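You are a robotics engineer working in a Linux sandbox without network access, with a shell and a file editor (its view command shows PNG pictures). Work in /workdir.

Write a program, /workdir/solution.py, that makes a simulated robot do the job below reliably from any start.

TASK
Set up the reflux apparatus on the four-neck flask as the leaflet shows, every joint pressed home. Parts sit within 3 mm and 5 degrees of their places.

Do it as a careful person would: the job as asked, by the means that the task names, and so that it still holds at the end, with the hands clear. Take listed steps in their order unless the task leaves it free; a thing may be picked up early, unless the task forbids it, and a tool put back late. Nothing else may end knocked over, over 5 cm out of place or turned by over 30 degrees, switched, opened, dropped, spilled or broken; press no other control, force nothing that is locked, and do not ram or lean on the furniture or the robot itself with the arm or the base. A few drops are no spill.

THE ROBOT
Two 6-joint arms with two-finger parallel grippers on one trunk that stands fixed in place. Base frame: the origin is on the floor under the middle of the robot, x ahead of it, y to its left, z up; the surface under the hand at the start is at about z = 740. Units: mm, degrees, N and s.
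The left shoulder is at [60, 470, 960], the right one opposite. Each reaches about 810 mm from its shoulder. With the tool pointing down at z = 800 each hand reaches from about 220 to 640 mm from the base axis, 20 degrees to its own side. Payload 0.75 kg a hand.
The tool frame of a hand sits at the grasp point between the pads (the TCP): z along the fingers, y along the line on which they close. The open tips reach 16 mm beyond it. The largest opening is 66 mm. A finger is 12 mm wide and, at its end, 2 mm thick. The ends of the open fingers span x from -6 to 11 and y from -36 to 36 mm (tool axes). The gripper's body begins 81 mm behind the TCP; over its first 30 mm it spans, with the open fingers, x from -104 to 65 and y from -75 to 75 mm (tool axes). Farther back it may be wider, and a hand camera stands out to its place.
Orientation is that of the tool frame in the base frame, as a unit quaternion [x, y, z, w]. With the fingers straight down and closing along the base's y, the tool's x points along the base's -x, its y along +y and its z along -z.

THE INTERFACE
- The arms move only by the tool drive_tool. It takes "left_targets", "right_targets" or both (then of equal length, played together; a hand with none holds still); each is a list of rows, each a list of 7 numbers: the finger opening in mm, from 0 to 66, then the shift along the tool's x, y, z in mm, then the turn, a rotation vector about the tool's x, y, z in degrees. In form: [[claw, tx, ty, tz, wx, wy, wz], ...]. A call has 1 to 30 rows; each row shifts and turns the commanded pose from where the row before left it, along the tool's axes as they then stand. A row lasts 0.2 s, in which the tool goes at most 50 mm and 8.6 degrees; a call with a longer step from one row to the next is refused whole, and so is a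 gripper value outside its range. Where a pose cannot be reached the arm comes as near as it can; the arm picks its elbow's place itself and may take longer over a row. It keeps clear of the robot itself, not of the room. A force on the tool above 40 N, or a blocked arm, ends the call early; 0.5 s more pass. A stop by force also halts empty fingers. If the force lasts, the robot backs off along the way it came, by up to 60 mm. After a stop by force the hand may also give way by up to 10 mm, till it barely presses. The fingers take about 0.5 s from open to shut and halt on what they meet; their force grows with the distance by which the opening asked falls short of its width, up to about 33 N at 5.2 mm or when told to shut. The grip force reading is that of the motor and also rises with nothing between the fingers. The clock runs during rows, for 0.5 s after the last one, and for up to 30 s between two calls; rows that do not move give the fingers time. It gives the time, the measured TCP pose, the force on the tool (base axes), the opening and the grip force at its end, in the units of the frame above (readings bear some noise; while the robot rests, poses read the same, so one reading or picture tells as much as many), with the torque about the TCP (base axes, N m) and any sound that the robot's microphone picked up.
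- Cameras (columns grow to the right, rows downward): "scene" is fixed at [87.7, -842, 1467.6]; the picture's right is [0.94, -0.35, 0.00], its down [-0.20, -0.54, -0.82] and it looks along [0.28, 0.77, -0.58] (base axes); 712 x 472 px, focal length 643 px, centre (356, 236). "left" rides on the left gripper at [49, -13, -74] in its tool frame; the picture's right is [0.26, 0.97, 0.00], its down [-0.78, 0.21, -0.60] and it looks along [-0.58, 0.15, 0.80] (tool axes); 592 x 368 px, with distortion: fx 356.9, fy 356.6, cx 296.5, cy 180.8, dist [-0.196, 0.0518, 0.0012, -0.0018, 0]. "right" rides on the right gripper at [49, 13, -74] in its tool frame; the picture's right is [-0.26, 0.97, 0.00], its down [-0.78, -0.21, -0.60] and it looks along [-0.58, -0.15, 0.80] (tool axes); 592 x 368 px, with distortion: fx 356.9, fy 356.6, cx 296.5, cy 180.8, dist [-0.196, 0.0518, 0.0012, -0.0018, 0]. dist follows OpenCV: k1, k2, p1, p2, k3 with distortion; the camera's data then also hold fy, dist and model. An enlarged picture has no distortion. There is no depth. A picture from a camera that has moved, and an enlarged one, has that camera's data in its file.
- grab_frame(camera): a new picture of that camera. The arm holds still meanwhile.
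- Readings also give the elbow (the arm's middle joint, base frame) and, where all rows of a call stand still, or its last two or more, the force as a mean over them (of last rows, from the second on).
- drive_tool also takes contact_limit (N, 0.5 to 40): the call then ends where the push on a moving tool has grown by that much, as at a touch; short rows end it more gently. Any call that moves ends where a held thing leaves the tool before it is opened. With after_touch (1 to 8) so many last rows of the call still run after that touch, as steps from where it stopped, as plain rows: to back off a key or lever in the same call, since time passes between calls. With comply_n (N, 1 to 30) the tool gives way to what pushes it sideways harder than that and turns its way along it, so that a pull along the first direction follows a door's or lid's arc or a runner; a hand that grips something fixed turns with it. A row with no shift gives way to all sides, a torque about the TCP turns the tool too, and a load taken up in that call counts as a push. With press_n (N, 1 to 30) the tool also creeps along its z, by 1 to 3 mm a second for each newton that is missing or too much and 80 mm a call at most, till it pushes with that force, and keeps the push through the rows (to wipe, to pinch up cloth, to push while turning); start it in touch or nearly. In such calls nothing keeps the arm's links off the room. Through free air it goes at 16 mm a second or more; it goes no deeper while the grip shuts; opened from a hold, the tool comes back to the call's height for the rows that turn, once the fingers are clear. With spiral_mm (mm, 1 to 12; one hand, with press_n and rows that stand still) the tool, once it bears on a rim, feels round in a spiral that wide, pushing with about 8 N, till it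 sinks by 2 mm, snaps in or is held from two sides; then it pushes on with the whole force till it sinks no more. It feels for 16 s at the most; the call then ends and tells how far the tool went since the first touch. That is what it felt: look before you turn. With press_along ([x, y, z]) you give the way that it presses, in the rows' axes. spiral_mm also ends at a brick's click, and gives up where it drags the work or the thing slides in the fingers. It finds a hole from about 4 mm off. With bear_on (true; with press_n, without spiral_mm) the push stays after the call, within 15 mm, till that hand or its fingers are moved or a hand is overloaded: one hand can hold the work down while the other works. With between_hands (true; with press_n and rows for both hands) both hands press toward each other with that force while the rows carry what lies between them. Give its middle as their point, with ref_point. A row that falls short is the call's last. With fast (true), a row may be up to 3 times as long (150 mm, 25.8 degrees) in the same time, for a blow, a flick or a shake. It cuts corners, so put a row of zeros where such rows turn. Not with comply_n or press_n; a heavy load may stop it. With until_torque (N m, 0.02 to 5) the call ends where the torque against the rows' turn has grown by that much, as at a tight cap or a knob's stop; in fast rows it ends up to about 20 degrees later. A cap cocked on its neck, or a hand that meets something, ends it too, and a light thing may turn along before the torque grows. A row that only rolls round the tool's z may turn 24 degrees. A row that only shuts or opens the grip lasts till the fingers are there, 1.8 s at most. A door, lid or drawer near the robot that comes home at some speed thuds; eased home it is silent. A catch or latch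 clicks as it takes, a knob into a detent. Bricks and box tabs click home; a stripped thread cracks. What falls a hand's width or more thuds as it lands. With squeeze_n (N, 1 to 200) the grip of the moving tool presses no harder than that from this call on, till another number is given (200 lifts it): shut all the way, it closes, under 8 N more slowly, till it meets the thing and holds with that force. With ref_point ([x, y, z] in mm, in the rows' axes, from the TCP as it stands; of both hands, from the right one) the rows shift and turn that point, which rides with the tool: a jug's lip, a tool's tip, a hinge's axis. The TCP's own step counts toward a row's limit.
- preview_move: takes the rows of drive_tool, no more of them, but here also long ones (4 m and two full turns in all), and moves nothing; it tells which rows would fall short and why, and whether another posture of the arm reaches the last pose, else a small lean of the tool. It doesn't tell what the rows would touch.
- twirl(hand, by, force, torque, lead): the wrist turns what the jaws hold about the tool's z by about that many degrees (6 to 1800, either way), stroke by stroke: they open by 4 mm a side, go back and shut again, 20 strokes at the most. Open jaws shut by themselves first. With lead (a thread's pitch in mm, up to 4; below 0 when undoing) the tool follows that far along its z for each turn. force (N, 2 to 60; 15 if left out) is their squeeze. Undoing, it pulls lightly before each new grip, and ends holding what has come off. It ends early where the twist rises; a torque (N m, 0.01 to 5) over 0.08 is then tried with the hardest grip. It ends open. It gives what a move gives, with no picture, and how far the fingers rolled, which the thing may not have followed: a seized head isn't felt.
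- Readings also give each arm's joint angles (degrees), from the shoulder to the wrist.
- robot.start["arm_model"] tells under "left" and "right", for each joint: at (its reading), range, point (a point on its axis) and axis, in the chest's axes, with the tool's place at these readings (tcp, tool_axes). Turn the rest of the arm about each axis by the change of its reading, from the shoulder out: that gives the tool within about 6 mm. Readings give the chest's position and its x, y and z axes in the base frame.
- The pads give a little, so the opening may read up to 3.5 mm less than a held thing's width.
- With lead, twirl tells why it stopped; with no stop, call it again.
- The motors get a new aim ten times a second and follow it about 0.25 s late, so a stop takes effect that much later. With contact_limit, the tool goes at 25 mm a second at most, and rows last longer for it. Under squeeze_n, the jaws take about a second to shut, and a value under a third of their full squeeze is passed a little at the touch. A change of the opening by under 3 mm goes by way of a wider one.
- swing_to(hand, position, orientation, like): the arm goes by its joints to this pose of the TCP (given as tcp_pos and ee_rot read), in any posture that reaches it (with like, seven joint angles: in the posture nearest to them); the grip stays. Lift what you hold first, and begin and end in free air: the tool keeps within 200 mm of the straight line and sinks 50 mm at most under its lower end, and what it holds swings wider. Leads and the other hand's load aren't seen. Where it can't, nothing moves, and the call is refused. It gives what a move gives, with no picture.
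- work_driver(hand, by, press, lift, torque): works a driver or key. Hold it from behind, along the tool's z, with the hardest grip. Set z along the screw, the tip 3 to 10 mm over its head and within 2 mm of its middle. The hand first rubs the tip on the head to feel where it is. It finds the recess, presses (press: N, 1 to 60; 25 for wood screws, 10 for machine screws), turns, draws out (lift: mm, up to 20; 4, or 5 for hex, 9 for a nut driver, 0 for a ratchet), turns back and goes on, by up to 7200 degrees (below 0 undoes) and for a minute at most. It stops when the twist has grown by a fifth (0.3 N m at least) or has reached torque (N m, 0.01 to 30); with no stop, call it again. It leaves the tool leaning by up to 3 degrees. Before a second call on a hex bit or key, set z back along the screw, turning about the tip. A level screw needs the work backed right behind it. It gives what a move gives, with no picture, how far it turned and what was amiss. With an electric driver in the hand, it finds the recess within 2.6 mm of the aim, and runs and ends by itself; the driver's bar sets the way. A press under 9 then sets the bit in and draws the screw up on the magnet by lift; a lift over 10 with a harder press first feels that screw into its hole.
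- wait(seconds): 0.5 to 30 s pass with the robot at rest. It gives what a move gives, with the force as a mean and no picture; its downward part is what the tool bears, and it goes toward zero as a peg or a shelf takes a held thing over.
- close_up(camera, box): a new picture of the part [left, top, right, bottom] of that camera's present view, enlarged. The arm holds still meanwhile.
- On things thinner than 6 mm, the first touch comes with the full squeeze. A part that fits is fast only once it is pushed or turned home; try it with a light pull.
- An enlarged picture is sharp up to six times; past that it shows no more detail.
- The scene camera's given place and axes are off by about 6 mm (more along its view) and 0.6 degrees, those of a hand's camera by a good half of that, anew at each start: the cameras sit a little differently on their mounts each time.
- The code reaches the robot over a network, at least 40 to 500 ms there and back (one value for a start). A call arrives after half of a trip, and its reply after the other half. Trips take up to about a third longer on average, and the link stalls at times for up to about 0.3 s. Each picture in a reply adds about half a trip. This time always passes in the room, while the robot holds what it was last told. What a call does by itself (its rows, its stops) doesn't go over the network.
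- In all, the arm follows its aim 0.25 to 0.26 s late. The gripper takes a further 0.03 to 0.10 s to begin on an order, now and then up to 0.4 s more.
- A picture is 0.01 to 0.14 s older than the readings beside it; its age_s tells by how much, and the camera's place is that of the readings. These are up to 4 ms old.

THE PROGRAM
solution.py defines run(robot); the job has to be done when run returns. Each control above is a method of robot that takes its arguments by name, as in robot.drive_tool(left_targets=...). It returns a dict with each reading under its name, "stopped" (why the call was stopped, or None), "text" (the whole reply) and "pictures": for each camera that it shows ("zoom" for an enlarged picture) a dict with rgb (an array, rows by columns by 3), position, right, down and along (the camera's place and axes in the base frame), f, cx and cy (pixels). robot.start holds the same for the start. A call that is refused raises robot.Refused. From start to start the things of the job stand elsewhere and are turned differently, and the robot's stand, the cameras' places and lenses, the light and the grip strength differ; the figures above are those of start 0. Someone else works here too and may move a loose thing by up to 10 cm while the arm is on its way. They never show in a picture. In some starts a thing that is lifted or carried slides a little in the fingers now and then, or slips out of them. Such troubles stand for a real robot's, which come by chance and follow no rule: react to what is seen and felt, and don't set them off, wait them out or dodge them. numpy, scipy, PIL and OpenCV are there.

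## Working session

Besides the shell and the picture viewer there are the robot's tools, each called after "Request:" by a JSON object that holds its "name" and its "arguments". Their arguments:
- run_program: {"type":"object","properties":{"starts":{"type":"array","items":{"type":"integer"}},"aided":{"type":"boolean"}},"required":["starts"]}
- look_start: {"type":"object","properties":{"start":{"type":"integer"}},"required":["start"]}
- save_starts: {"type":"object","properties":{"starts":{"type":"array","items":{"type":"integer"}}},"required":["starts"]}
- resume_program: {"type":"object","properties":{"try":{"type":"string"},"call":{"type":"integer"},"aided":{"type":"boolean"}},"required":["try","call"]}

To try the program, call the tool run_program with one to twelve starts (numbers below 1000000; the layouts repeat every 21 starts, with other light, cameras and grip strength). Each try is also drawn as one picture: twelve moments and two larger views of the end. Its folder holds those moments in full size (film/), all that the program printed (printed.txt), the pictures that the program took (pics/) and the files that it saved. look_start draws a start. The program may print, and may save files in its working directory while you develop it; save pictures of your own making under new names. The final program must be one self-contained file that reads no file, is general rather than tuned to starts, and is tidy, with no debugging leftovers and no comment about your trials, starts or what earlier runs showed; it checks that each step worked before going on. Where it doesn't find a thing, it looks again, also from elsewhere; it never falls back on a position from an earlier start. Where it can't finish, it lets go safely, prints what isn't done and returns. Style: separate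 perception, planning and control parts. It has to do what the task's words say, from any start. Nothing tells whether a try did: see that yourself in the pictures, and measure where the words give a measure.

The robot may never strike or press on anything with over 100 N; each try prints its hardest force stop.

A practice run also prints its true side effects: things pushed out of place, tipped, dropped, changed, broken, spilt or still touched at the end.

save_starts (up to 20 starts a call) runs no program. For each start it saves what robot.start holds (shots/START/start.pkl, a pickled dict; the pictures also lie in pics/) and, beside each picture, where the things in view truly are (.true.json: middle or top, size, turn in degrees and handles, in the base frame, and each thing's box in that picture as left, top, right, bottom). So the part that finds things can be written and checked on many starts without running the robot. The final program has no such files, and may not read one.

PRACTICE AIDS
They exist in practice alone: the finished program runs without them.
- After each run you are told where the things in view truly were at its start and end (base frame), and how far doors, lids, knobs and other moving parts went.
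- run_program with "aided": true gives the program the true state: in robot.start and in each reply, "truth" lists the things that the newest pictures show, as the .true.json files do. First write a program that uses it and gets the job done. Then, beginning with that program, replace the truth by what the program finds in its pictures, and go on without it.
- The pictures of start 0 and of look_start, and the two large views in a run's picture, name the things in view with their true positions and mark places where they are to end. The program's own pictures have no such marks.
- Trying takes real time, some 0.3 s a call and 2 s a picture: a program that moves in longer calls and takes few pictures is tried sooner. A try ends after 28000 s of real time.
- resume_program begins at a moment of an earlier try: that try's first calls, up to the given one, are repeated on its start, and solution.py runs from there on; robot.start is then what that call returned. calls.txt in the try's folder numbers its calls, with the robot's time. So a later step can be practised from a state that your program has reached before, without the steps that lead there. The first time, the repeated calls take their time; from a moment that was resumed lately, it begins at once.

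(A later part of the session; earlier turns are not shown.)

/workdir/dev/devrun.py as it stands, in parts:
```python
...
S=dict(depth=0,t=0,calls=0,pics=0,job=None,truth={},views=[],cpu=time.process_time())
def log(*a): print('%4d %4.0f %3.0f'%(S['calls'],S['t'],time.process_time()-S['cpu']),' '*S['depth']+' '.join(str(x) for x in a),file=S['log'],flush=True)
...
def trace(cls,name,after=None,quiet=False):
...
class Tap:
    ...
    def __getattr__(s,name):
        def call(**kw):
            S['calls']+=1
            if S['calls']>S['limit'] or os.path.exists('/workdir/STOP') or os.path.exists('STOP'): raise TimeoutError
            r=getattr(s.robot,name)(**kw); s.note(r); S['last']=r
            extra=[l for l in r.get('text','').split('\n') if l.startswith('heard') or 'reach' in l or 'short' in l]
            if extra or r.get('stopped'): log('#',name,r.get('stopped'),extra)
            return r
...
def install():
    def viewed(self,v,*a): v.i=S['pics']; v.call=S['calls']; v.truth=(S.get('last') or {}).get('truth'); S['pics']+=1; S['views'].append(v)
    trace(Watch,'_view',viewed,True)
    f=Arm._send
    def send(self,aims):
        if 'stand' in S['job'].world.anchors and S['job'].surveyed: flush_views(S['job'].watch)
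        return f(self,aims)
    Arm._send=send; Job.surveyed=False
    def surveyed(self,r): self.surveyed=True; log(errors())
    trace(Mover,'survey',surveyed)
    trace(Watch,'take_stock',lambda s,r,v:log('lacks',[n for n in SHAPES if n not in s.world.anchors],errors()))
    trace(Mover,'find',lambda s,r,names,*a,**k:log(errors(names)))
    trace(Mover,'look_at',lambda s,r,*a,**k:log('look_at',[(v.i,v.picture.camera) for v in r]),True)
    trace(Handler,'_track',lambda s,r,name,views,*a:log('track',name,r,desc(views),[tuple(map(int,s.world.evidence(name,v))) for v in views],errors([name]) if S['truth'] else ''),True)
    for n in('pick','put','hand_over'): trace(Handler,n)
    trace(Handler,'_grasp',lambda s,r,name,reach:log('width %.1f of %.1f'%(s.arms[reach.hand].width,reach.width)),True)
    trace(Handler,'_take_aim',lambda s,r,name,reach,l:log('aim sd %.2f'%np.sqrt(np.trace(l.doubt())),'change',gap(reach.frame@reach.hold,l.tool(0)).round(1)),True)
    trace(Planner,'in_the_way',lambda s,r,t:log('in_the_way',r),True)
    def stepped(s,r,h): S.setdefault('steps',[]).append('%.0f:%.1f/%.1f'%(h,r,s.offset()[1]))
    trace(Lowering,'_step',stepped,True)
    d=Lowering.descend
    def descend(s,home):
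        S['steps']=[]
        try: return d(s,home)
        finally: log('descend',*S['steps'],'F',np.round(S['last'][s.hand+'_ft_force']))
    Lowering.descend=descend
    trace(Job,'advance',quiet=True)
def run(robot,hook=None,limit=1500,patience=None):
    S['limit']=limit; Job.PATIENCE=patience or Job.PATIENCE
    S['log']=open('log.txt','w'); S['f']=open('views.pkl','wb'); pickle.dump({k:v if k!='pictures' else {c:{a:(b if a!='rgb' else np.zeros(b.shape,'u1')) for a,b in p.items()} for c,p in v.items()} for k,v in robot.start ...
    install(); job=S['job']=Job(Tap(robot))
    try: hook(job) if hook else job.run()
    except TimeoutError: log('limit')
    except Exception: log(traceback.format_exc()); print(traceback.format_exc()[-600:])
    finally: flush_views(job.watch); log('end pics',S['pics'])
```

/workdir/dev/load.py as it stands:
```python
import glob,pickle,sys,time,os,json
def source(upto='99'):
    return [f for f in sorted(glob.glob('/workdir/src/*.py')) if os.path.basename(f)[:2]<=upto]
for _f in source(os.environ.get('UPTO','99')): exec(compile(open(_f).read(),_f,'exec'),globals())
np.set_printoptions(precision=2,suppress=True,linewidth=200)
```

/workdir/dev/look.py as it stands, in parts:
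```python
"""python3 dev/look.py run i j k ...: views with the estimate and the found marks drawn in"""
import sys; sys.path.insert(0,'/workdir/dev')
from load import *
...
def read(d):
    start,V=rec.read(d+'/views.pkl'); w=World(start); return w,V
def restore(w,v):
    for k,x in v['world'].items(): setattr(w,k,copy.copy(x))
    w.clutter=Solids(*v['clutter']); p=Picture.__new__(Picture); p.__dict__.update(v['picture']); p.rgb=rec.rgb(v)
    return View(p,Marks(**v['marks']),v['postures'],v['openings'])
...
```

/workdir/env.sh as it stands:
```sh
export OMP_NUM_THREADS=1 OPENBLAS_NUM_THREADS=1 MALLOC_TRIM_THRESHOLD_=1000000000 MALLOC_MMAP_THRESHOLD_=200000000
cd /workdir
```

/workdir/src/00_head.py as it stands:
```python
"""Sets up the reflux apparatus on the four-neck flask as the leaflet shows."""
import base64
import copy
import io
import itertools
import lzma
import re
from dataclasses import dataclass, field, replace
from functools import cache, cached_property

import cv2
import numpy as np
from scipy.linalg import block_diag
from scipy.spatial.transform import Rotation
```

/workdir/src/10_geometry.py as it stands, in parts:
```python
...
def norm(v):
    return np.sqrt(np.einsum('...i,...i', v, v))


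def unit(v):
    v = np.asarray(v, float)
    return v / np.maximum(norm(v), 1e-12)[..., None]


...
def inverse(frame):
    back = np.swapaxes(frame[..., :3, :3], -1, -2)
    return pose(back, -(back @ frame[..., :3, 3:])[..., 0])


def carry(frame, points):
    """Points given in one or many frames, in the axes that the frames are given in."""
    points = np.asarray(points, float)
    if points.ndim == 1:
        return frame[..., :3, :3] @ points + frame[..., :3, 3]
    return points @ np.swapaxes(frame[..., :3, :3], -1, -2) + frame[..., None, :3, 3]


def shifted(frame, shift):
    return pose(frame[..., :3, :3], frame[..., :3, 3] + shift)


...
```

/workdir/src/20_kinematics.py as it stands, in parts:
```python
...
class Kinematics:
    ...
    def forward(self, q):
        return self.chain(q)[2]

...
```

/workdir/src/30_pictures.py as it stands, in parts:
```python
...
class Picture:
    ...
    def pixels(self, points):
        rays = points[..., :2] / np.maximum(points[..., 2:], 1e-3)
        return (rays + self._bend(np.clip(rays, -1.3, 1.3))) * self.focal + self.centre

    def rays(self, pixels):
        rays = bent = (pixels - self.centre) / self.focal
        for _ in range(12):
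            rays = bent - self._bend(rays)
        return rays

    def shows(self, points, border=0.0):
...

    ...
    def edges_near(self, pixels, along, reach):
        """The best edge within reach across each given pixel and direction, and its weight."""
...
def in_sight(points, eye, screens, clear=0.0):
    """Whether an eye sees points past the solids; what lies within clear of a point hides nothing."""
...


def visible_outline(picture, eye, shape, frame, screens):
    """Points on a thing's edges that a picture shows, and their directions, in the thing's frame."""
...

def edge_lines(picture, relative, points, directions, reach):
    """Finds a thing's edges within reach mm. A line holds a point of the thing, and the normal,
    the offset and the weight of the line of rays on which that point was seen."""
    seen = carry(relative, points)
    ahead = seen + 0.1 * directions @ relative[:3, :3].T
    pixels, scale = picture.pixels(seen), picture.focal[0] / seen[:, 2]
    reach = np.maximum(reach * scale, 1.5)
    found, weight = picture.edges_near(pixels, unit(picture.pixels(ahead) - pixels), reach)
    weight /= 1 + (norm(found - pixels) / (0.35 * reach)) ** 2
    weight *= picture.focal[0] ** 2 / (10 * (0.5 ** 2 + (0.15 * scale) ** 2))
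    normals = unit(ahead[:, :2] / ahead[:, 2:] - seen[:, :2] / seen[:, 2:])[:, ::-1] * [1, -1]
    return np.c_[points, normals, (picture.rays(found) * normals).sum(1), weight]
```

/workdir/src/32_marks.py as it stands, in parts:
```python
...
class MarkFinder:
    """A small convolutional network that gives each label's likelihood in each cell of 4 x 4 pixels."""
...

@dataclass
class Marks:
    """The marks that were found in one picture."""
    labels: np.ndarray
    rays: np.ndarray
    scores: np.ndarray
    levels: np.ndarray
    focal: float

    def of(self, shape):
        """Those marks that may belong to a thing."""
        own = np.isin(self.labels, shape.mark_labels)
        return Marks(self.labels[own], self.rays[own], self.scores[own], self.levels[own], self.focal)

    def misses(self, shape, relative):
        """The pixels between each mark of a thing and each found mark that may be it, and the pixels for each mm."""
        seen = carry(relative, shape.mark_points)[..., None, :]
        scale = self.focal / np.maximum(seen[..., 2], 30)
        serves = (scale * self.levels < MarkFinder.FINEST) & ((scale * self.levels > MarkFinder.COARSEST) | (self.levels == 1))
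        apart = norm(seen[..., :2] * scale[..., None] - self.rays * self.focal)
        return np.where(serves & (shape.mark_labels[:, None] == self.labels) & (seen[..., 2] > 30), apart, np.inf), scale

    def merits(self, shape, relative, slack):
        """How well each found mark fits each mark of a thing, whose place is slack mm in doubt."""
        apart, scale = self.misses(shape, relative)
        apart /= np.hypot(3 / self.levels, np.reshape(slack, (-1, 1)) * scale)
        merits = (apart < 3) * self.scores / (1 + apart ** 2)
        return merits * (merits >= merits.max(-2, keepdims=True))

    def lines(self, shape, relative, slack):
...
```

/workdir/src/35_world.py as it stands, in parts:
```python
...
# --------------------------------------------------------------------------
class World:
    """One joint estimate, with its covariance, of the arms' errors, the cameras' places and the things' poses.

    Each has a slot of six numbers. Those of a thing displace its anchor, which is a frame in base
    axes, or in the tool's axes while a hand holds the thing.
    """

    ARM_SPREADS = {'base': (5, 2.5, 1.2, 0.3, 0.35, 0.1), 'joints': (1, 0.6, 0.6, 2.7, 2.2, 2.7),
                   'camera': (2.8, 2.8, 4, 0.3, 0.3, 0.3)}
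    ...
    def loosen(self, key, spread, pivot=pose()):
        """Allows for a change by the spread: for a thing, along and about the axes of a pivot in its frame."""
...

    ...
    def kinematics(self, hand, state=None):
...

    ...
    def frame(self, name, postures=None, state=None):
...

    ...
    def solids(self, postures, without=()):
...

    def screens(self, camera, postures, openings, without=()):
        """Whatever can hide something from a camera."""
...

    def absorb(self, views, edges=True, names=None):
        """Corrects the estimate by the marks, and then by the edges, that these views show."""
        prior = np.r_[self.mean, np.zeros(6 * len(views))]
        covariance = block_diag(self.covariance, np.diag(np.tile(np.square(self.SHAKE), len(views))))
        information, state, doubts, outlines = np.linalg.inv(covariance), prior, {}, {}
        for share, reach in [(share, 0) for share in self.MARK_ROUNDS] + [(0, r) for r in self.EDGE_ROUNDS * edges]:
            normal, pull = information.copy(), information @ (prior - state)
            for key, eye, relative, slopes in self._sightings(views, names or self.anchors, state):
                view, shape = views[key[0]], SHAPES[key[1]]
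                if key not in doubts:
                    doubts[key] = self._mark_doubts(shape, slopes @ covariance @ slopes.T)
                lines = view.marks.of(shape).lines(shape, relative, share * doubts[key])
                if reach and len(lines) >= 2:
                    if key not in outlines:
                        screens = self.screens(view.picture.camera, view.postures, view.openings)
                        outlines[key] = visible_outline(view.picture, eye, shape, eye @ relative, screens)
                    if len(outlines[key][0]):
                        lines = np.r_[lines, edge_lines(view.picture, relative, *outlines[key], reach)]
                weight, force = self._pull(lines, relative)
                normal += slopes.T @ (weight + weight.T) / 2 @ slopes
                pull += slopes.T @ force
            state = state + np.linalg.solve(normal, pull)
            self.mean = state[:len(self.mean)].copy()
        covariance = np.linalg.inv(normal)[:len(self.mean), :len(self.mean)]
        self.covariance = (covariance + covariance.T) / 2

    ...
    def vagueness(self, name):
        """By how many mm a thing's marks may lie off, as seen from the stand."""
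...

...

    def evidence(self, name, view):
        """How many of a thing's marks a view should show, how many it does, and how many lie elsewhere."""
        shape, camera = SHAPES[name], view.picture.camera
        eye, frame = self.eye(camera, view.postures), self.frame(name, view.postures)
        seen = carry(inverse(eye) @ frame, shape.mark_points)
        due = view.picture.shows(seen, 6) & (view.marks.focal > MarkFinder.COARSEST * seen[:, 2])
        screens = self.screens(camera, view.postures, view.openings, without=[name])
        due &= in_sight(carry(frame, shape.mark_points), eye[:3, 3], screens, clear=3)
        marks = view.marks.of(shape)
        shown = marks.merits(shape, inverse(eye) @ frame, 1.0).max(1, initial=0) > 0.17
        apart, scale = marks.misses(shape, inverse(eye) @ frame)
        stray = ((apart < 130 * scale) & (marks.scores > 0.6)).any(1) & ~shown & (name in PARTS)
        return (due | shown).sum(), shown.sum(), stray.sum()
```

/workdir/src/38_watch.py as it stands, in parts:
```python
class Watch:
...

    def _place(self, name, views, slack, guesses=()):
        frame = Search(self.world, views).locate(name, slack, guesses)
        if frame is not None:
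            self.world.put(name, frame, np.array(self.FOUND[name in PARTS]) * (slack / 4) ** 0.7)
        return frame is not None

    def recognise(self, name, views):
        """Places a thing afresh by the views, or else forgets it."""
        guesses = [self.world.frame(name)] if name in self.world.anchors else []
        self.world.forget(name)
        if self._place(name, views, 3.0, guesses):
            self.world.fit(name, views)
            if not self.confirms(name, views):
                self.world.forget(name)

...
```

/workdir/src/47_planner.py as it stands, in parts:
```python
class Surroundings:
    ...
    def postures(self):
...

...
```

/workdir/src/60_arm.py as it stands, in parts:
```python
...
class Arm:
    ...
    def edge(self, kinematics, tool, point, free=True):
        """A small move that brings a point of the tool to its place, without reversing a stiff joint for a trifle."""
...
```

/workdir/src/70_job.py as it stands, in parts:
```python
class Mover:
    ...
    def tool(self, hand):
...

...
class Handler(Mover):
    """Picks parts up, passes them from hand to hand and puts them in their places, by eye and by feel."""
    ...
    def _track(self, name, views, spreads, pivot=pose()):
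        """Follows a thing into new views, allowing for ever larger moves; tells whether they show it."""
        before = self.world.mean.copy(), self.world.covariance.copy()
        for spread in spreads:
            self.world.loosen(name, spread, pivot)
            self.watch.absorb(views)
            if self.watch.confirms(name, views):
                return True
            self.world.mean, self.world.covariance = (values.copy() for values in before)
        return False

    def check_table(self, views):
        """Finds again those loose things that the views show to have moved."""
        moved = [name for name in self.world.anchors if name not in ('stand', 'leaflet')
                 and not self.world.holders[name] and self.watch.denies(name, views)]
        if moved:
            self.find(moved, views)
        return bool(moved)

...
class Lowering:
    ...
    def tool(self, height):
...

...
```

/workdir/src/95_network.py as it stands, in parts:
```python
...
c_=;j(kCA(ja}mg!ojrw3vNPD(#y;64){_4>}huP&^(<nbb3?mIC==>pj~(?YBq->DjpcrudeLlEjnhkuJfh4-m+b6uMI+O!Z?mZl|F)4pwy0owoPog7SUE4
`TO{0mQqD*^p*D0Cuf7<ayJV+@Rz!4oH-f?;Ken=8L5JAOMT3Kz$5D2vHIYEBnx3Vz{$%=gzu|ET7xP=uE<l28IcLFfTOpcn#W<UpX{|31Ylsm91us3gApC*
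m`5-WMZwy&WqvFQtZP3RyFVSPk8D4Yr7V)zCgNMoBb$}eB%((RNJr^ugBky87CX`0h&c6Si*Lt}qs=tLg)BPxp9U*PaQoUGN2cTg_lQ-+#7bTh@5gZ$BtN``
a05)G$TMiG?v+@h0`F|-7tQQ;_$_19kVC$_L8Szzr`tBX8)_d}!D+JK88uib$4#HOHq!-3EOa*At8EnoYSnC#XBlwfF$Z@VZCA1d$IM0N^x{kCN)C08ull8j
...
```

```bash
cd /workdir; . env.sh; cat runs/022*/log.txt | cut -c1-220
```

```text
   0    0   0  survey
   6   10   2    look_at [(6, 'left')]
   8   12   2    look_at [(7, 'left')]
  10   15   2    look_at [(8, 'left')]
  12   17   2    look_at [(9, 'left')]
  15   27   3    look_at [(10, 'right')]
  17   29   3    look_at [(11, 'right')]
  19   33   3    look_at [(12, 'right')]
  21   35   3    look_at [(13, 'right')]
  23   42   3   take_stock v8,9,10,11,12,13
  23   42   9    lacks [] sept[0, 0, 0] adap[0, 0, 0] funn[0, 0, 1] cond[0, 1, 1] ther[0, 0, -1] stop[0, 0, 0] dryi[0, 0, 0] gauge [-4. -1.  1.]
  23   42   9   find adapter,septum,condenser,funnel,drying tube,stopper,thermometer,holder,rack,leaflet v8,9,10,11,12,13
  23   42  10    sept[0, 0, 0] adap[0, 0, 0] funn[0, 0, 1] cond[0, 1, 1] ther[0, 0, -1] stop[0, 0, 0] dryi[0, 0, 0] gauge [-4. -1.  1.]
  23   42  10   sept[0, 0, 0] adap[0, 0, 0] funn[0, 0, 1] cond[0, 1, 1] ther[0, 0, -1] stop[0, 0, 0] dryi[0, 0, 0] gauge [-4. -1.  1.]
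  26   42  17   in_the_way None
  26   42  18  pick adapter <r h46 a-20 o50 m14.6 stan [426, -280, 740] q[23, 38, 89, 11, 70, 23]>
  29   63  19     track adapter True v17 [(3, 3, 0)] adap[-1, -1, 0] gauge [-4. -1.  1.]
  31   66  19     track adapter True v18 [(3, 2, 0)] adap[-1, 0, 0] gauge [-4. -1.  1.]
  34   71  19    width 22.3 of 24.0
  37   73  19    track adapter True v19,20 [(3, 1, 0), (3, 2, 0)] adap[-1, -1, 0] gauge [-4. -1.  0.]
  37   73  19  put adapter <r h45 a-21 o49 m6.6 stan [396, -188, 861] q[22, 24, 93, 36, 75, 5]>
  40   77  21     track adapter False v21,22 [(3, 0, 0), (3, 1, 0)] adap[0, -1, 1] gauge [-4. -1.  1.]
  43   85  21     look_at [(23, 'left')]
  43   85  22     track adapter False v21,22,23 [(3, 0, 0), (3, 1, 0), (3, 0, 0)] adap[0, 0, 0] gauge [-4. -1.  1.]
  45   90  22     look_at [(24, 'left')]
  45   90  24     track adapter False v21,22,23,24 [(3, 0, 0), (3, 1, 0), (3, 0, 0), (3, 0, 0)] adap[0, -1, 0] gauge [-4. -1.  0.]
  47   96  24     look_at [(25, 'left')]
  47   96  24    !! the adapter has shifted in the fingers
  47   96  24  put adapter <r h45 a-21 o49 m6.6 stan [396, -188, 861] q[22, 24, 93, 36, 75, 5]>
  52  108  25     track adapter False v26,27 [(3, 0, 0), (3, 1, 0)] adap[0, 0, 0] gauge [-4. -1.  1.]
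  54  115  26     look_at [(28, 'left')]
  54  115  27     track adapter False v26,27,28 [(3, 0, 0), (3, 1, 0), (3, 0, 0)] adap[0, 0, 0] gauge [-4. -1.  1.]
  56  121  27     look_at [(29, 'left')]
  56  121  28     track adapter False v26,27,28,29 [(3, 0, 0), (3, 1, 0), (3, 0, 0), (3, 0, 0)] adap[0, -1, 0] gauge [-4. -1.  1.]
  59  131  29     look_at [(30, 'left')]
  59  131  29    !! the adapter has shifted in the fingers
  59  131  29  put adapter <r h45 a-21 o49 m6.6 stan [396, -188, 861] q[22, 24, 93, 36, 75, 5]>
  65  146  30     track adapter False v31,32 [(3, 0, 0), (3, 1, 0)] adap[0, 0, 1] gauge [-4. -1.  1.]
  67  153  31     look_at [(33, 'left')]
  67  153  32     track adapter False v31,32,33 [(3, 0, 0), (3, 1, 0), (3, 0, 0)] adap[1, 0, 0] gauge [-4. -1.  1.]
  69  159  32     look_at [(34, 'left')]
  69  159  33     track adapter False v31,32,33,34 [(3, 0, 0), (3, 1, 0), (3, 0, 0), (3, 0, 0)] adap[0, -1, 0] gauge [-4. -1.  0.]
  71  162  33     look_at [(35, 'left')]
  71  162  33    !! the adapter has shifted in the fingers
  74  176  34 end pics 36
```

```bash
cd /workdir; . env.sh; python3 dev/look.py 022 18 19 21 22 23 24
```

```text
(no output)
```

View /workdir/tmp/v.png

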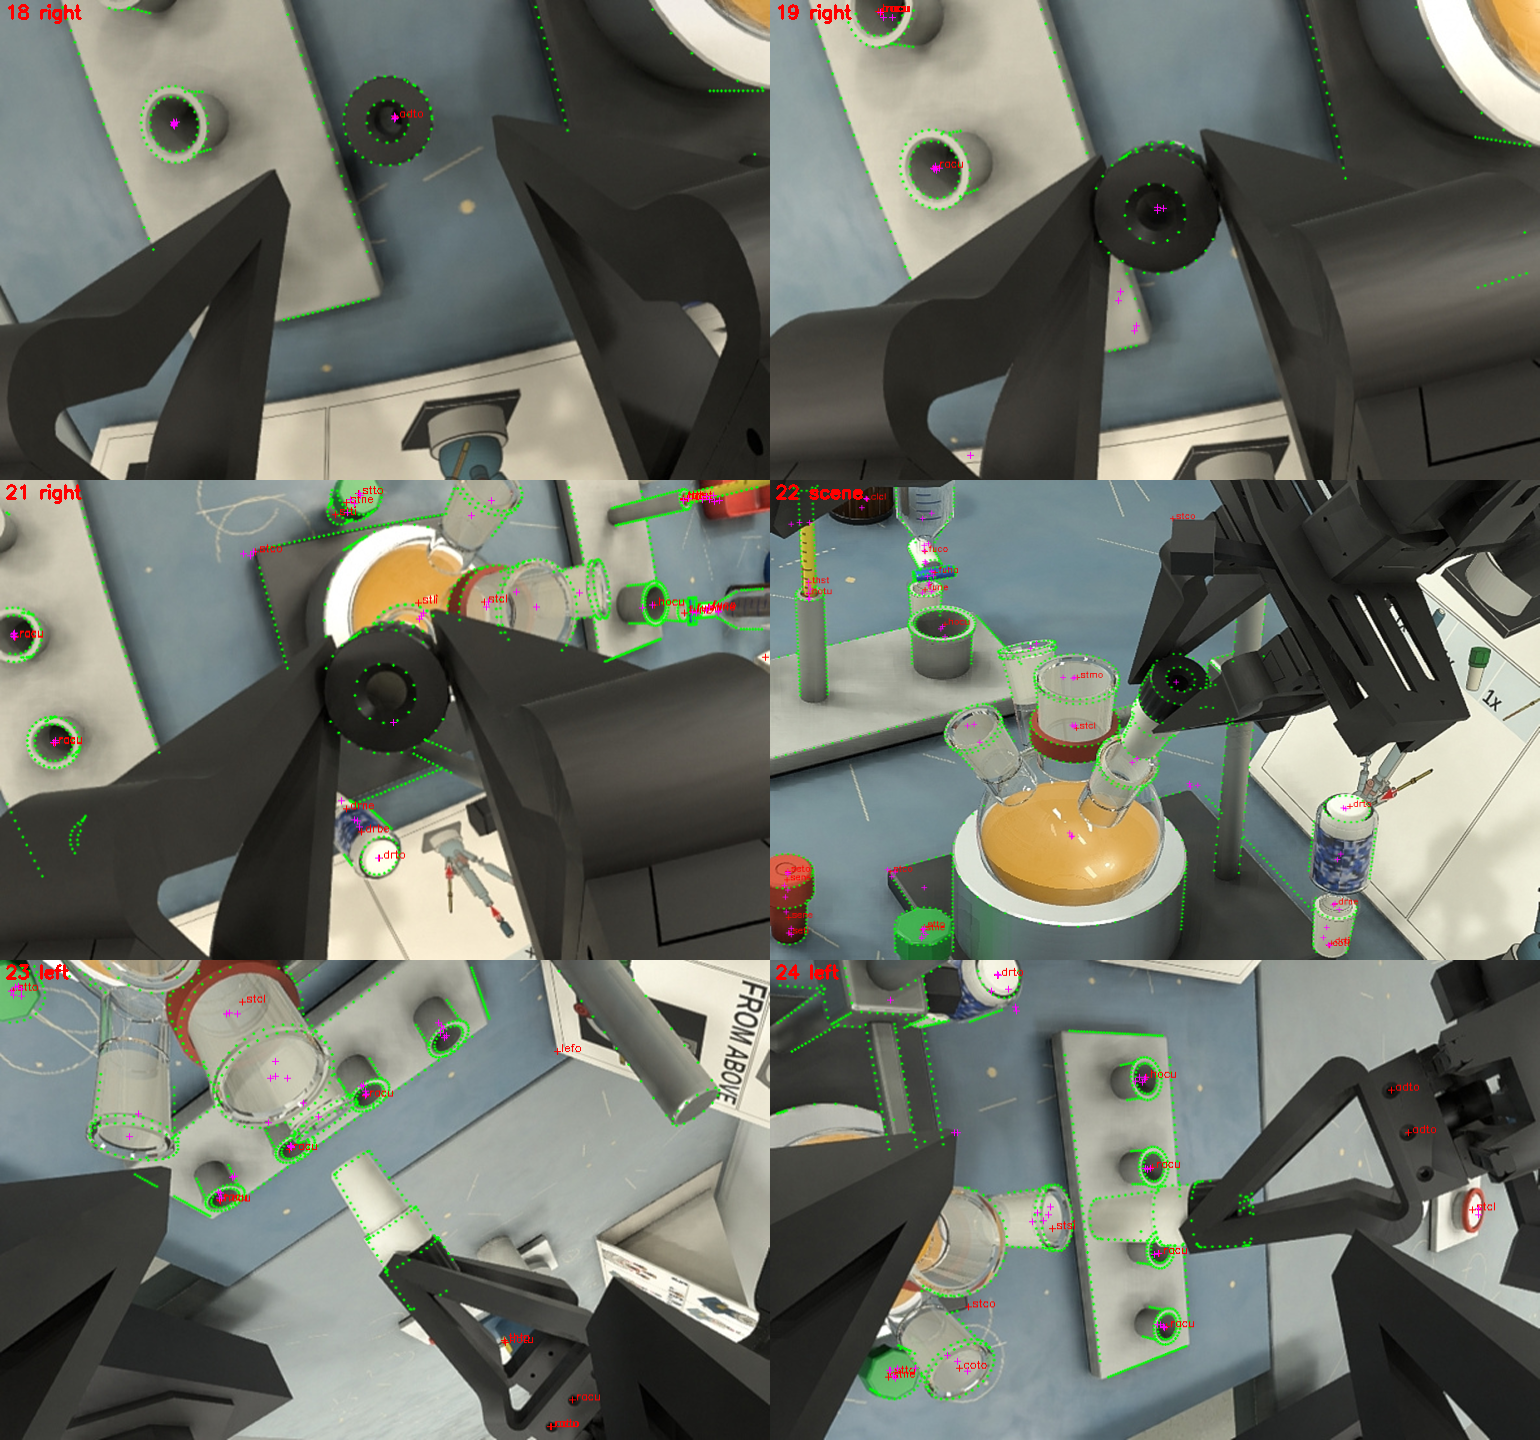

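```bash
cd /workdir; . env.sh; cat > tmp/q.py <<'E'
import sys; sys.path.insert(0,'/workdir/dev')
from look import *
w,V=read(glob.glob('runs/022*')[0]); rng=np.random.default_rng(0)
def qual(view,name,F,sc,tol):
    p=view.picture; eye=w.eye(p.camera,view.postures); rel=inverse(eye)@F
    P,D=visible_outline(p,eye,SHAPES[name],F,sc+SHAPES[name].solids.at(F))
    if len(P)<12: return None
    seen=carry(rel,P); px=p.pixels(seen); scale=p.focal[0]/seen[:,2]; reach=np.maximum(tol*scale,1.0)
    f,wt=p.edges_near(px,unit(p.pixels(seen+.1*D@rel[:3,:3].T)-px),reach)
    return wt.mean(),scale.mean()
R={}
for v in V[3::2]:
    view=restore(w,v)
    for n in PARTS:
        sc=w.screens(view.picture.camera,view.postures,view.openings,[n]); F=w.frame(n,view.postures)
        a=qual(view,n,F,sc,.6)
        if a and a[1]>.7:
            b=[qual(view,n,shifted(F,unit(rng.normal(size=3))*d),sc,.6) for d in (3,6,20)]
            R.setdefault(n,[]).append([a[0]]+[x[0] if x else np.nan for x in b])
for n,r in R.items(): print(n,len(r),np.nanpercentile(r,[10,50,90],axis=0).T.round(2).tolist())
E
python3 tmp/q.py; cat tmp/b.log
```

```text
adapter 14 [[0.41, 0.88, 0.95], [0.26, 0.33, 0.47], [0.09, 0.32, 0.52], [0.04, 0.2, 0.27]]
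septum 4 [[0.95, 0.98, 0.99], [0.26, 0.31, 0.75], [0.21, 0.27, 0.42], [0.12, 0.13, 0.16]]
condenser 6 [[0.8, 0.89, 0.92], [0.48, 0.58, 0.92], [0.34, 0.36, 0.59], [0.17, 0.25, 0.42]]
funnel 9 [[0.71, 0.79, 0.84], [0.37, 0.56, 0.73], [0.28, 0.4, 0.44], [0.18, 0.26, 0.47]]
drying tube 11 [[0.63, 0.79, 0.96], [0.35, 0.54, 0.66], [0.29, 0.36, 0.55], [0.21, 0.38, 0.47]]
stopper 8 [[0.6, 0.86, 0.96], [0.25, 0.42, 0.63], [0.17, 0.28, 0.38], [0.18, 0.23, 0.47]]
thermometer 8 [[0.75, 0.89, 1.0], [0.09, 0.23, 0.5], [0.13, 0.33, 0.59], [0.21, 0.3, 0.4]]
1830 68
/workdir/dev/train.py:35: RuntimeWarning: overflow encountered in exp
  m=cv2.dilate(z,np.ones((3,3),'u1')); i,j,l=np.nonzero((z==m)&(z>thr)); p=np.pad(1/(1+np.exp(-z)),((2,2),(2,2),(0,0))); o=np.arange(-2,3); w=p[i[:,None,None]+2+o[:,None],j[:,None,None]+2+o,l[:,None,None]]**2
2001 235 0.517 recall 0.847 median 1.51 p90 3.76 false/pic 9.65
```

```bash
cd /workdir; . env.sh
cat > dev/ed.py <<'E'
def sub(f,a,b):
    f='/workdir/'+f; s=open(f).read(); assert s.count(a)==1,(f,s.count(a),a); open(f,'w').write(s.replace(a,b))
def between(f,a,b,new):
    f='/workdir/'+f; s=open(f).read(); i=s.index(a); j=s.index(b,i) if b else len(s); open(f,'w').write(s[:i]+new+s[j:])
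E
python3 - <<'E'
import sys; sys.path.insert(0,'dev')
from ed import *
between('src/30_pictures.py','def edge_lines(',None,'''def trace(picture, relative, points, directions, reach):
    """Seeks a thing's edges within reach mm: where each was found, how clearly, and at what share of the reach."""
    seen = carry(relative, points)
    pixels, ahead = picture.pixels(seen), picture.pixels(seen + 0.1 * directions @ relative[:3, :3].T)
    reach = np.maximum(reach * picture.focal[0] / seen[:, 2], min(1.5, 1.7 * reach))
    found, clarity = picture.edges_near(pixels, unit(ahead - pixels), reach)
    return found, clarity, norm(found - pixels) / reach


def edge_lines(picture, relative, points, directions, reach):
    """Finds a thing's edges within reach mm. A line holds a point of the thing, and the normal,
    the offset and the weight of the line of rays on which that point was seen."""
    seen = carry(relative, points)
    ahead = seen + 0.1 * directions @ relative[:3, :3].T
    found, clarity, share = trace(picture, relative, points, directions, reach)
    noise = np.hypot(0.5 / picture.focal[0], 0.15 / seen[:, 2])
    normals = unit(ahead[:, :2] / ahead[:, 2:] - seen[:, :2] / seen[:, 2:])[:, ::-1] * [1, -1]
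    return np.c_[points, normals, (picture.rays(found) * normals).sum(1), clarity / (1 + 8 * share ** 2) / noise ** 2 / 10]
''')
between('src/35_world.py','    def evidence(',None,'''    def evidence(self, name, view):
        """What a view says for and against a thing's being where it is thought to be."""
        shape, picture, frame = SHAPES[name], view.picture, self.frame(name, view.postures)
        eye = self.eye(picture.camera, view.postures)
        relative, marks = inverse(eye) @ frame, view.marks.of(shape)
        seen = carry(relative, shape.mark_points)
        if not picture.shows(seen, -40).any():
            return Evidence()
        due = picture.shows(seen, 6) & (marks.focal > MarkFinder.COARSEST * seen[:, 2])
        screens = self.screens(picture.camera, view.postures, view.openings, without=[name])
        due &= in_sight(carry(frame, shape.mark_points), eye[:3, 3], screens, clear=3)
        shown = marks.merits(shape, relative, 1.0).max(1, initial=0) > 0.17
        apart, scale = marks.misses(shape, relative)
        stray = ((apart < 130 * scale) & (marks.scores > 0.6)).any(1) & ~shown & (name in PARTS)
        outline = visible_outline(picture, eye, shape, frame, screens + shape.solids.at(frame))
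        clarity = trace(picture, relative, *outline, 0.6)[1] if len(outline[0]) and scale.max() > 0.7 else ()
        return Evidence((due | shown).sum(), shown.sum(), stray.sum(), len(clarity), np.sum(clarity))
''')
sub('src/35_world.py','class World:','''@dataclass
class Evidence:
    """For a thing's pose: the marks that should show, that do, and that lie elsewhere;
    the points of its outline that should show, and those that lie on an edge."""
    due: int = 0
    shown: int = 0
    stray: int = 0
    outline: int = 0
    traced: float = 0.0

    def __add__(self, other):
        return Evidence(*np.add(astuple(self), astuple(other)))

    @property
    def fidelity(self):
        return (self.traced + 5) / (self.outline + 10)

    @property
    def confirms(self):
        if self.shown >= max(2, 0.3 * self.due, self.stray):
            return self.fidelity >= 0.5
        return self.fidelity > 0.66 and self.stray <= self.shown + 1

    @property
    def denies(self):
        return self.fidelity < 0.5 and self.shown < 0.3 * self.due and (self.due >= 4 or self.stray >= 2)


class World:''')
sub('src/00_head.py','import dataclass, field, replace','import astuple, dataclass, replace')
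sub('src/35_world.py','if reach and len(lines) >= 2:',"if reach and (len(lines) or self.holders[key[1]] or key[1] in ('stand', sought)):")
sub('src/35_world.py','def absorb(self, views, edges=True, names=None):','def absorb(self, views, edges=True, names=None, sought=None):')
between('src/38_watch.py','    def absorb(','    def _place(','''    def absorb(self, views, sought=None):
        for hand in HANDS:
            self.world.loosen((hand, 'joints'), self.CREEP)
        self.world.absorb(views, sought=sought)

    def evidence(self, name, views):
        return sum((self.world.evidence(name, view) for view in views), Evidence())

    def settles(self, name, views):
        """Whether the views leave no doubt about where a thing is."""
        if name not in self.world.anchors:
            return False
        each = [self.world.evidence(name, view) for view in views]
        total, telling = sum(each, Evidence()), sum(some.shown >= 2 and some.fidelity > 0.6 for some in each)
        return name in FURNITURE or (telling >= 2 and total.shown > 0.45 * total.due and self.world.vagueness(name) < 1.5)

''')
s=open('src/38_watch.py').read().replace('self.confirms(name, views)','self.evidence(name, views).confirms'); open('src/38_watch.py','w').write(s)
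s=open('src/70_job.py').read().replace('self.watch.confirms(name, views)','self.watch.evidence(name, views).confirms').replace('self.watch.denies(name, views)','self.watch.evidence(name, views).denies')
s=s.replace('''            self.watch.absorb(views)
            if self.watch.ev''','''            self.watch.absorb(views, name)
            if self.watch.ev''')
open('src/70_job.py','w').write(s)
sub('dev/devrun.py',"[tuple(map(int,s.world.evidence(name,v))) for v in views]","*['%d/%d/%d %d:%.2f;'%(*astuple(e)[:4],e.fidelity) for v in views for e in [s.world.evidence(name,v)]]")
E
python3 dev/pack.py nets/b.pkl 0.25; tail -1 tmp/b.log
```

```text
257480
2001 235 0.517 recall 0.847 median 1.51 p90 3.76 false/pic 9.65
```

Request:
{"name": "run_program", "arguments": {"starts": [2016], "aided": true}}

```text
start 2016: the program ran to its end; ended at 253 s after 160 calls; force stops 0; side effects: rf septum is still touched; picture: runs/023_start2016/film.png
truly, at the start (base frame, mm): red septum middle [283.0, -95.0, 761.0], turned -60.0 degrees; thermometer adapter middle [430.0, -278.0, 769.0], turned -40.0 degrees; dropping funnel middle [452.0, 132.0, 830.0], turned -7.0 degrees; bulb condenser middle [316.0, 131.0, 834.0], turned 168.0 degrees; yellow thermometer middle [359.0, 70.0, 861.0], turned -89.0 degrees; green stopper middle [324.0, -160.0, 762.0], turned -53.0 degrees; drying tube middle [501.0, -217.0, 795.0], turned -82.0 degrees; glassware holder middle [359.0, 70.0, 782.0], turned -89.0 degrees; glassware holder middle [380.0, -350.0, 759.0], turned -90.0 degrees; scrap tray middle [315.0, 295.0, 754.0], turned -90.0 degrees; leaflet middle [637.0, -281.0, 873.0], turned -91.0 degrees; clogged cartridge middle [470.0, 280.0,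 770.0], turned -90.0 degrees
truly, at the end (base frame, mm): red septum middle [105.0, -221.0, 1035.0], turned -62.0 degrees; thermometer adapter middle [400.0, -200.0, 887.0], turned -35.0 degrees; dropping funnel middle [452.0, 132.0, 830.0], turned -7.0 degrees; bulb condenser middle [316.0, 131.0, 834.0], turned 168.0 degrees; yellow thermometer middle [359.0, 70.0, 861.0], turned -89.0 degrees; green stopper middle [324.0, -160.0, 762.0], turned -53.0 degrees; drying tube middle [501.0, -217.0, 795.0], turned -82.0 degrees; filter base middle [410.0, 530.0, 817.0], turned -90.0 degrees; clamp knob middle [300.0, 430.0, 754.0], turned -90.0 degrees; filter hood middle [450.0, 390.0, 784.0], turned -90.0 degrees; pressure plate middle [300.0, 640.0, 751.0], turned -90.0 degrees; scrap tray middle [315.0, 295.0, 754.0], turned -90.0 degrees; leaflet middle [639.0, 530.0, 873.0], turned -90.0 degrees; clogged cartridge middle [470.0, 280.0, 770.0], turned -90.0 degrees; glassware holder middle [380.0, -350.0, 759.0], turned -90.0 degrees
Going over it again: the septum did not snap home.
Going over it again: the septum did not snap home.
Going over it again: the septum did not snap home.
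Not done: septum, condenser, funnel, drying tube, stopper, thermometer
```

```bash
cd /workdir; . env.sh; tail -n +14 runs/023*/log.txt | cut -c1-260
```

```text
  23   42  11   sept[0, 0, 0] adap[0, 0, 0] funn[-1, 0, 1] cond[0, 1, 2] ther[0, 1, -1] stop[0, 0, 1] dryi[0, 0, 0] gauge [-4. -0.  0.]
  26   42  20   in_the_way None
  26   42  22  pick adapter <r h46 a-20 o50 m14.6 stan [426, -278, 740] q[19, 34, 96, 20, 61, 45]>
  29   67  22     track adapter True v17 3/3/0 68:0.94; adap[0, 0, 0] gauge [-4. -0.  1.]
  31   70  22     track adapter True v18 3/2/0 60:0.92; adap[0, 0, 0] gauge [-4. -0.  1.]
  36   77  22    width 22.2 of 24.0
  39   79  23    track adapter True v19,20 3/1/0 49:0.84; 2/1/0 70:0.77; adap[0, 0, 0] gauge [-4. -0.  0.]
  39   79  23  put adapter <r h43 a-21 o49 m6.6 stan [396, -187, 861] q[19, 23, 100, 46, 71, 25]>
  42   83  24     track adapter True v21,22 3/0/1 51:0.89; 2/0/0 77:0.83; adap[0, 0, 0] gauge [-4. -0.  1.]
  45   92  24     look_at [(23, 'left')]
  45   92  25    aim sd 0.59 change [-0.1 -0.1  0.5 -0.  -0.2  0.2]
  58  106  25    # drive_tool None ['heard: snap']
  58  106  25   descend 38:0.8/1.8 33:-0.8/0.5 30:0.1/1.5 27:-0.5/0.5 25:-0.3/1.5 23:0.5/1.7 20:1.0/0.4 17:0.6/0.8 13:0.3/1.1 8:0.1/0.8 4:-0.7/0.8 2:0.1/0.4 0:0.6/0.2 F [ 1. -0.  2.]
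  65  115  27  pick septum <r h37 a0 o51 m14.4 stan [279, -95, 740] q[59, 31, 101, 1, 46, -38]>
  71  130  28     track septum True v27 3/2/0 58:0.88; sept[0, 0, 0] gauge [-4. -0.  0.]
  73  133  28     track septum True v28 3/3/0 70:0.86; sept[0, 0, 0] gauge [-4. -1.  0.]
  78  140  28    width 24.2 of 25.2
  81  142  29    track septum True v29,30 3/3/0 51:0.83; 3/3/0 62:0.78; sept[0, 1, -1] gauge [-4. -0.  0.]
  81  142  29  put septum <r h33 a-1 o51 m6.0 stan [359, -150, 861] q[59, 12, 112, -32, 46, -38]>
  84  146  29     track septum True v31,32 3/1/0 52:0.85; 3/1/0 60:0.86; sept[0, 0, -1] gauge [-4. -0.  0.]
  86  152  30     look_at [(33, 'left')]
  86  152  30    aim sd 0.56 change [-0.1  0.4 -0.1 -0.4 -0.1 -0.2]
 105  173  30   descend 38:1.5/1.5 33:0.5/0.9 30:-1.1/1.0 28:-0.3/0.5 25:0.3/0.1 23:0.1/0.9 21:0.1/0.5 17:0.1/1.2 13:0.2/1.0 8:0.7/0.8 4:-0.1/0.5 2:0.8/0.4 0:2.2/0.4 -2:3.7/0.4 -3:5.1/0.5 -4:6.6/0.5 -6:8.0/0.6 -8:9.4/0.6 -9:10.9/0.7 F [-12.  -8.  19.]
 106  175  30   !! the septum did not snap home
 106  175  30  put septum <r h33 a-1 o51 m6.1 stan [359, -150, 861] q[59, 12, 111, -32, 46, -38]>
 110  181  31     track septum True v34,35 3/1/0 51:0.83; 3/1/0 59:0.87; sept[0, 0, -1] gauge [-4. -0.  0.]
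 112  187  31     look_at [(36, 'left')]
 112  187  31    aim sd 0.54 change [ 0.1 -0.  -0.1 -0.1 -0.1 -0.1]
 131  207  32   descend 38:-0.5/0.7 33:-1.1/0.4 30:-0.9/0.8 28:0.3/2.6 25:1.0/1.6 23:1.3/0.9 20:1.2/1.1 17:1.0/1.0 13:1.2/0.8 8:0.7/0.4 4:0.6/0.3 2:0.6/0.1 0:2.0/0.2 -2:3.4/0.2 -3:4.8/0.3 -4:6.3/0.3 -6:7.8/0.4 -8:9.3/0.5 -9:10.6/0.6 F [-12.  -7.  18.]
 132  210  32   !! the septum did not snap home
 132  210  32  put septum <r h33 a-1 o51 m6.1 stan [359, -150, 861] q[59, 12, 111, -33, 46, -38]>
 136  216  32     track septum True v37,38 3/1/0 49:0.83; 3/1/0 59:0.86; sept[0, 0, 0] gauge [-4. -0.  1.]
 138  222  33     look_at [(39, 'left')]
 138  222  33    aim sd 0.55 change [-0.   0.1 -0.   0.1 -0.   0. ]
 157  242  33   descend 38:1.4/0.9 33:-1.2/2.1 30:-0.0/1.0 28:0.5/0.7 25:1.3/1.6 23:1.8/1.6 21:1.6/1.7 17:0.9/1.6 13:1.0/1.3 8:1.2/1.0 4:1.1/0.7 2:0.7/0.4 0:2.2/0.4 -2:3.7/0.5 -3:5.0/0.6 -4:6.5/0.7 -6:7.9/0.7 -8:9.4/0.8 -9:10.8/0.8 F [-16. -12.  23.]
 158  245  33   !! the septum did not snap home
 160  253  33 end pics 40
```

```bash
cd /workdir; . env.sh; python3 dev/look.py 023 28 29 32 33; python3 - <<'E'
import sys; sys.path.insert(0,'/workdir/dev')
from look import *
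w,V=read(glob.glob('runs/023*')[0])
for v in V[17:34]:
    view=restore(w,v); T=w.kinematics('right').forward(view.postures['right']); n='adapter' if v['i']<24 else 'septum'
    print(v['i'],v['cam'],(inverse(w.frame(n,view.postures))@T)[:3,3],w.mean[w.slots['right','camera']],v['sd'][w.slots['right','camera']])
E
sed -n 70,82p runs/023*/calls.txt | cut -c1-300
```

```text
17 right [ 45.11  -4.72 173.61] [-0.56  1.77 -4.77  0.    0.01  0.  ] [0.51 0.58 1.17 0.08 0.2  0.25]
18 right [18.77  0.1  95.89] [-0.54  1.71 -4.8  -0.    0.01  0.  ] [0.49 0.56 1.15 0.08 0.19 0.25]
19 right [ 1.29 -0.31 49.5 ] [-0.62  1.75 -4.65  0.01  0.01  0.01] [0.45 0.53 0.99 0.07 0.19 0.25]
20 scene [ 1.29 -0.31 49.5 ] [-0.62  1.75 -4.65  0.01  0.01  0.01] [0.45 0.53 0.99 0.07 0.19 0.25]
21 right [ 1.21 -0.29 49.88] [-0.65  1.71 -4.7   0.01 -0.   -0.  ] [0.44 0.48 0.75 0.07 0.19 0.24]
22 scene [ 1.21 -0.29 49.88] [-0.65  1.71 -4.7   0.01 -0.   -0.  ] [0.44 0.48 0.75 0.07 0.19 0.24]
23 left [ 1.18 -0.31 49.97] [-0.64  1.7  -4.68  0.01 -0.01 -0.  ] [0.44 0.47 0.73 0.07 0.19 0.24]
24 scene [ -66.56 -211.82  316.41] [-0.65  1.72 -4.69  0.01 -0.   -0.  ] [0.44 0.47 0.73 0.07 0.19 0.24]
25 scene [ -66.56 -211.82  316.41] [-0.65  1.72 -4.69  0.01 -0.   -0.  ] [0.44 0.47 0.73 0.07 0.19 0.24]
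26 scene [ -66.56 -211.82  316.41] [-0.65  1.72 -4.69  0.01 -0.   -0.  ] [0.44 0.47 0.73 0.07 0.19 0.24]
27 right [ -1.36   0.62 175.31] [-0.64  1.72 -4.66  0.   -0.01 -0.01] [0.43 0.43 0.67 0.06 0.19 0.24]
28 right [ 0.13 -1.24 88.44] [-0.62  1.77 -4.58  0.02 -0.02 -0.01] [0.42 0.4  0.65 0.06 0.19 0.24]
29 right [ 1.73 -1.49 40.38] [-0.62  1.86 -4.6   0.03 -0.02 -0.01] [0.41 0.38 0.62 0.06 0.18 0.24]
30 scene [ 1.73 -1.49 40.38] [-0.62  1.86 -4.6   0.03 -0.02 -0.01] [0.41 0.38 0.62 0.06 0.18 0.24]
31 right [ 1.34 -0.99 40.16] [-0.59  1.9  -4.58  0.03 -0.02 -0.02] [0.38 0.34 0.58 0.05 0.18 0.24]
32 scene [ 1.34 -0.99 40.16] [-0.59  1.9  -4.58  0.03 -0.02 -0.02] [0.38 0.34 0.58 0.05 0.18 0.24]
33 left [ 1.44 -1.12 40.35] [-0.6   1.9  -4.57  0.03 -0.02 -0.02] [0.38 0.34 0.58 0.05 0.18 0.24]
70 130.2 s drive_tool
71 130.3 s close_up
72 133.1 s drive_tool
73 133.2 s grab_frame
74 135.4 s drive_tool
75 136.5 s drive_tool
76 137.5 s drive_tool
77 138.6 s drive_tool
78 140.0 s drive_tool
79 142.0 s drive_tool
80 142.2 s grab_frame
81 142.5 s close_up
82 146.2 s drive_tool
```

View /workdir/tmp/v.png

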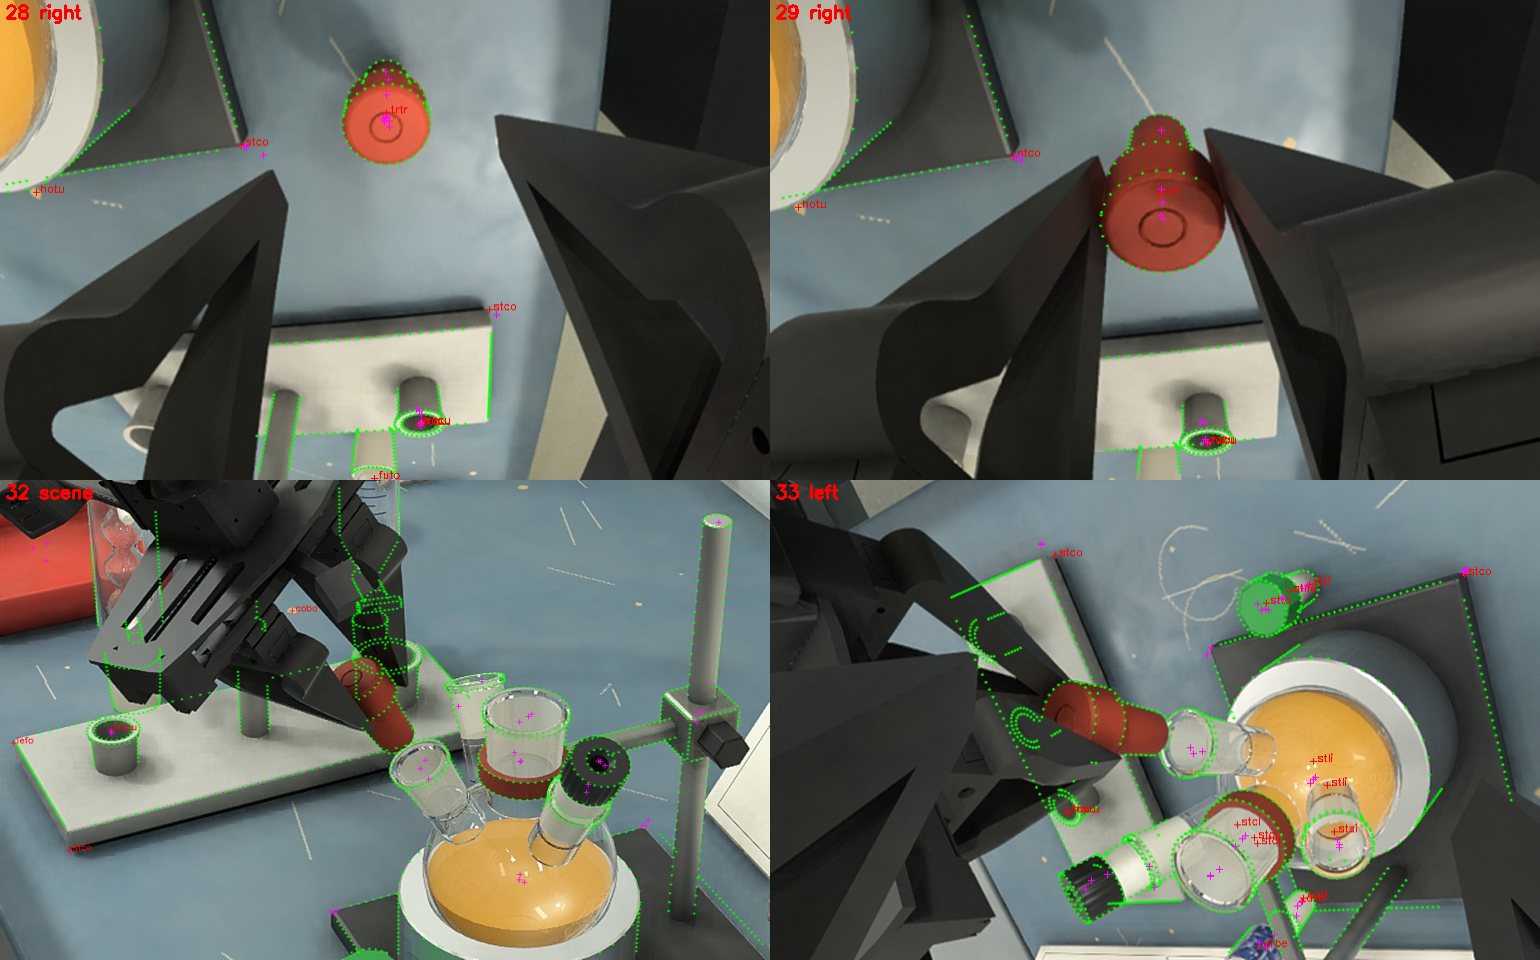

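```bash
cd /workdir; . env.sh
python3 - <<'E'
import sys; sys.path.insert(0,'dev')
from ed import *
sub('dev/devrun.py',"            extra=[l","            pickle.dump(dict(n=S['calls'],name=name,kw=kw,r={k:v for k,v in r.items() if k not in('pictures','truth','text')},want=S.pop('want',None)),S['c']); S['c'].flush()\n            extra=[l")
sub('dev/devrun.py',"S['log']=open('log.txt','w');","S['log']=open('log.txt','w'); S['c']=open('calls.pkl','wb');")
sub('dev/devrun.py',"    Arm._send=send;","""    fo=Arm.follow
    def follow(self,path,free=True): S['want']=dict(hand=self.hand,q0=self.q.copy(),path=np.array(path),aim=self.aim.copy(),side=self.side.copy(),free=free); return fo(self,path,free)
    Arm.follow=follow
    gr=Arm.grip
    def grip(self,o):
        j=S['job']; n=S.get('picking'); at=lambda:(inverse(j.frame(n))@j.tool(self.hand))[:3,3].round(1)
        a=o==0 and at(); gr(self,o)
        if o==0: log('close',S['hold'][:3,3].round(1),a,at())
    Arm.grip=grip
    ap=Handler._approach
    def approach(s,n,r): S['picking']=n; S['hold']=r.hold; return ap(s,n,r)
    Handler._approach=approach
    Arm._send=send;""")
E
cat > solution.py <<'E'
import os,sys
os.environ['OMP_NUM_THREADS']=os.environ['OPENBLAS_NUM_THREADS']='1'
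sys.path.insert(0,'/workdir/dev')
import devrun
def run(robot): devrun.run(robot,limit=42,patience=3)
E
python3 dev/pack.py nets/b.pkl 0.25; tail -1 tmp/b.log
```

```text
257015
6001 775 0.495 recall 0.855 median 1.44 p90 3.50 false/pic 9.15
```

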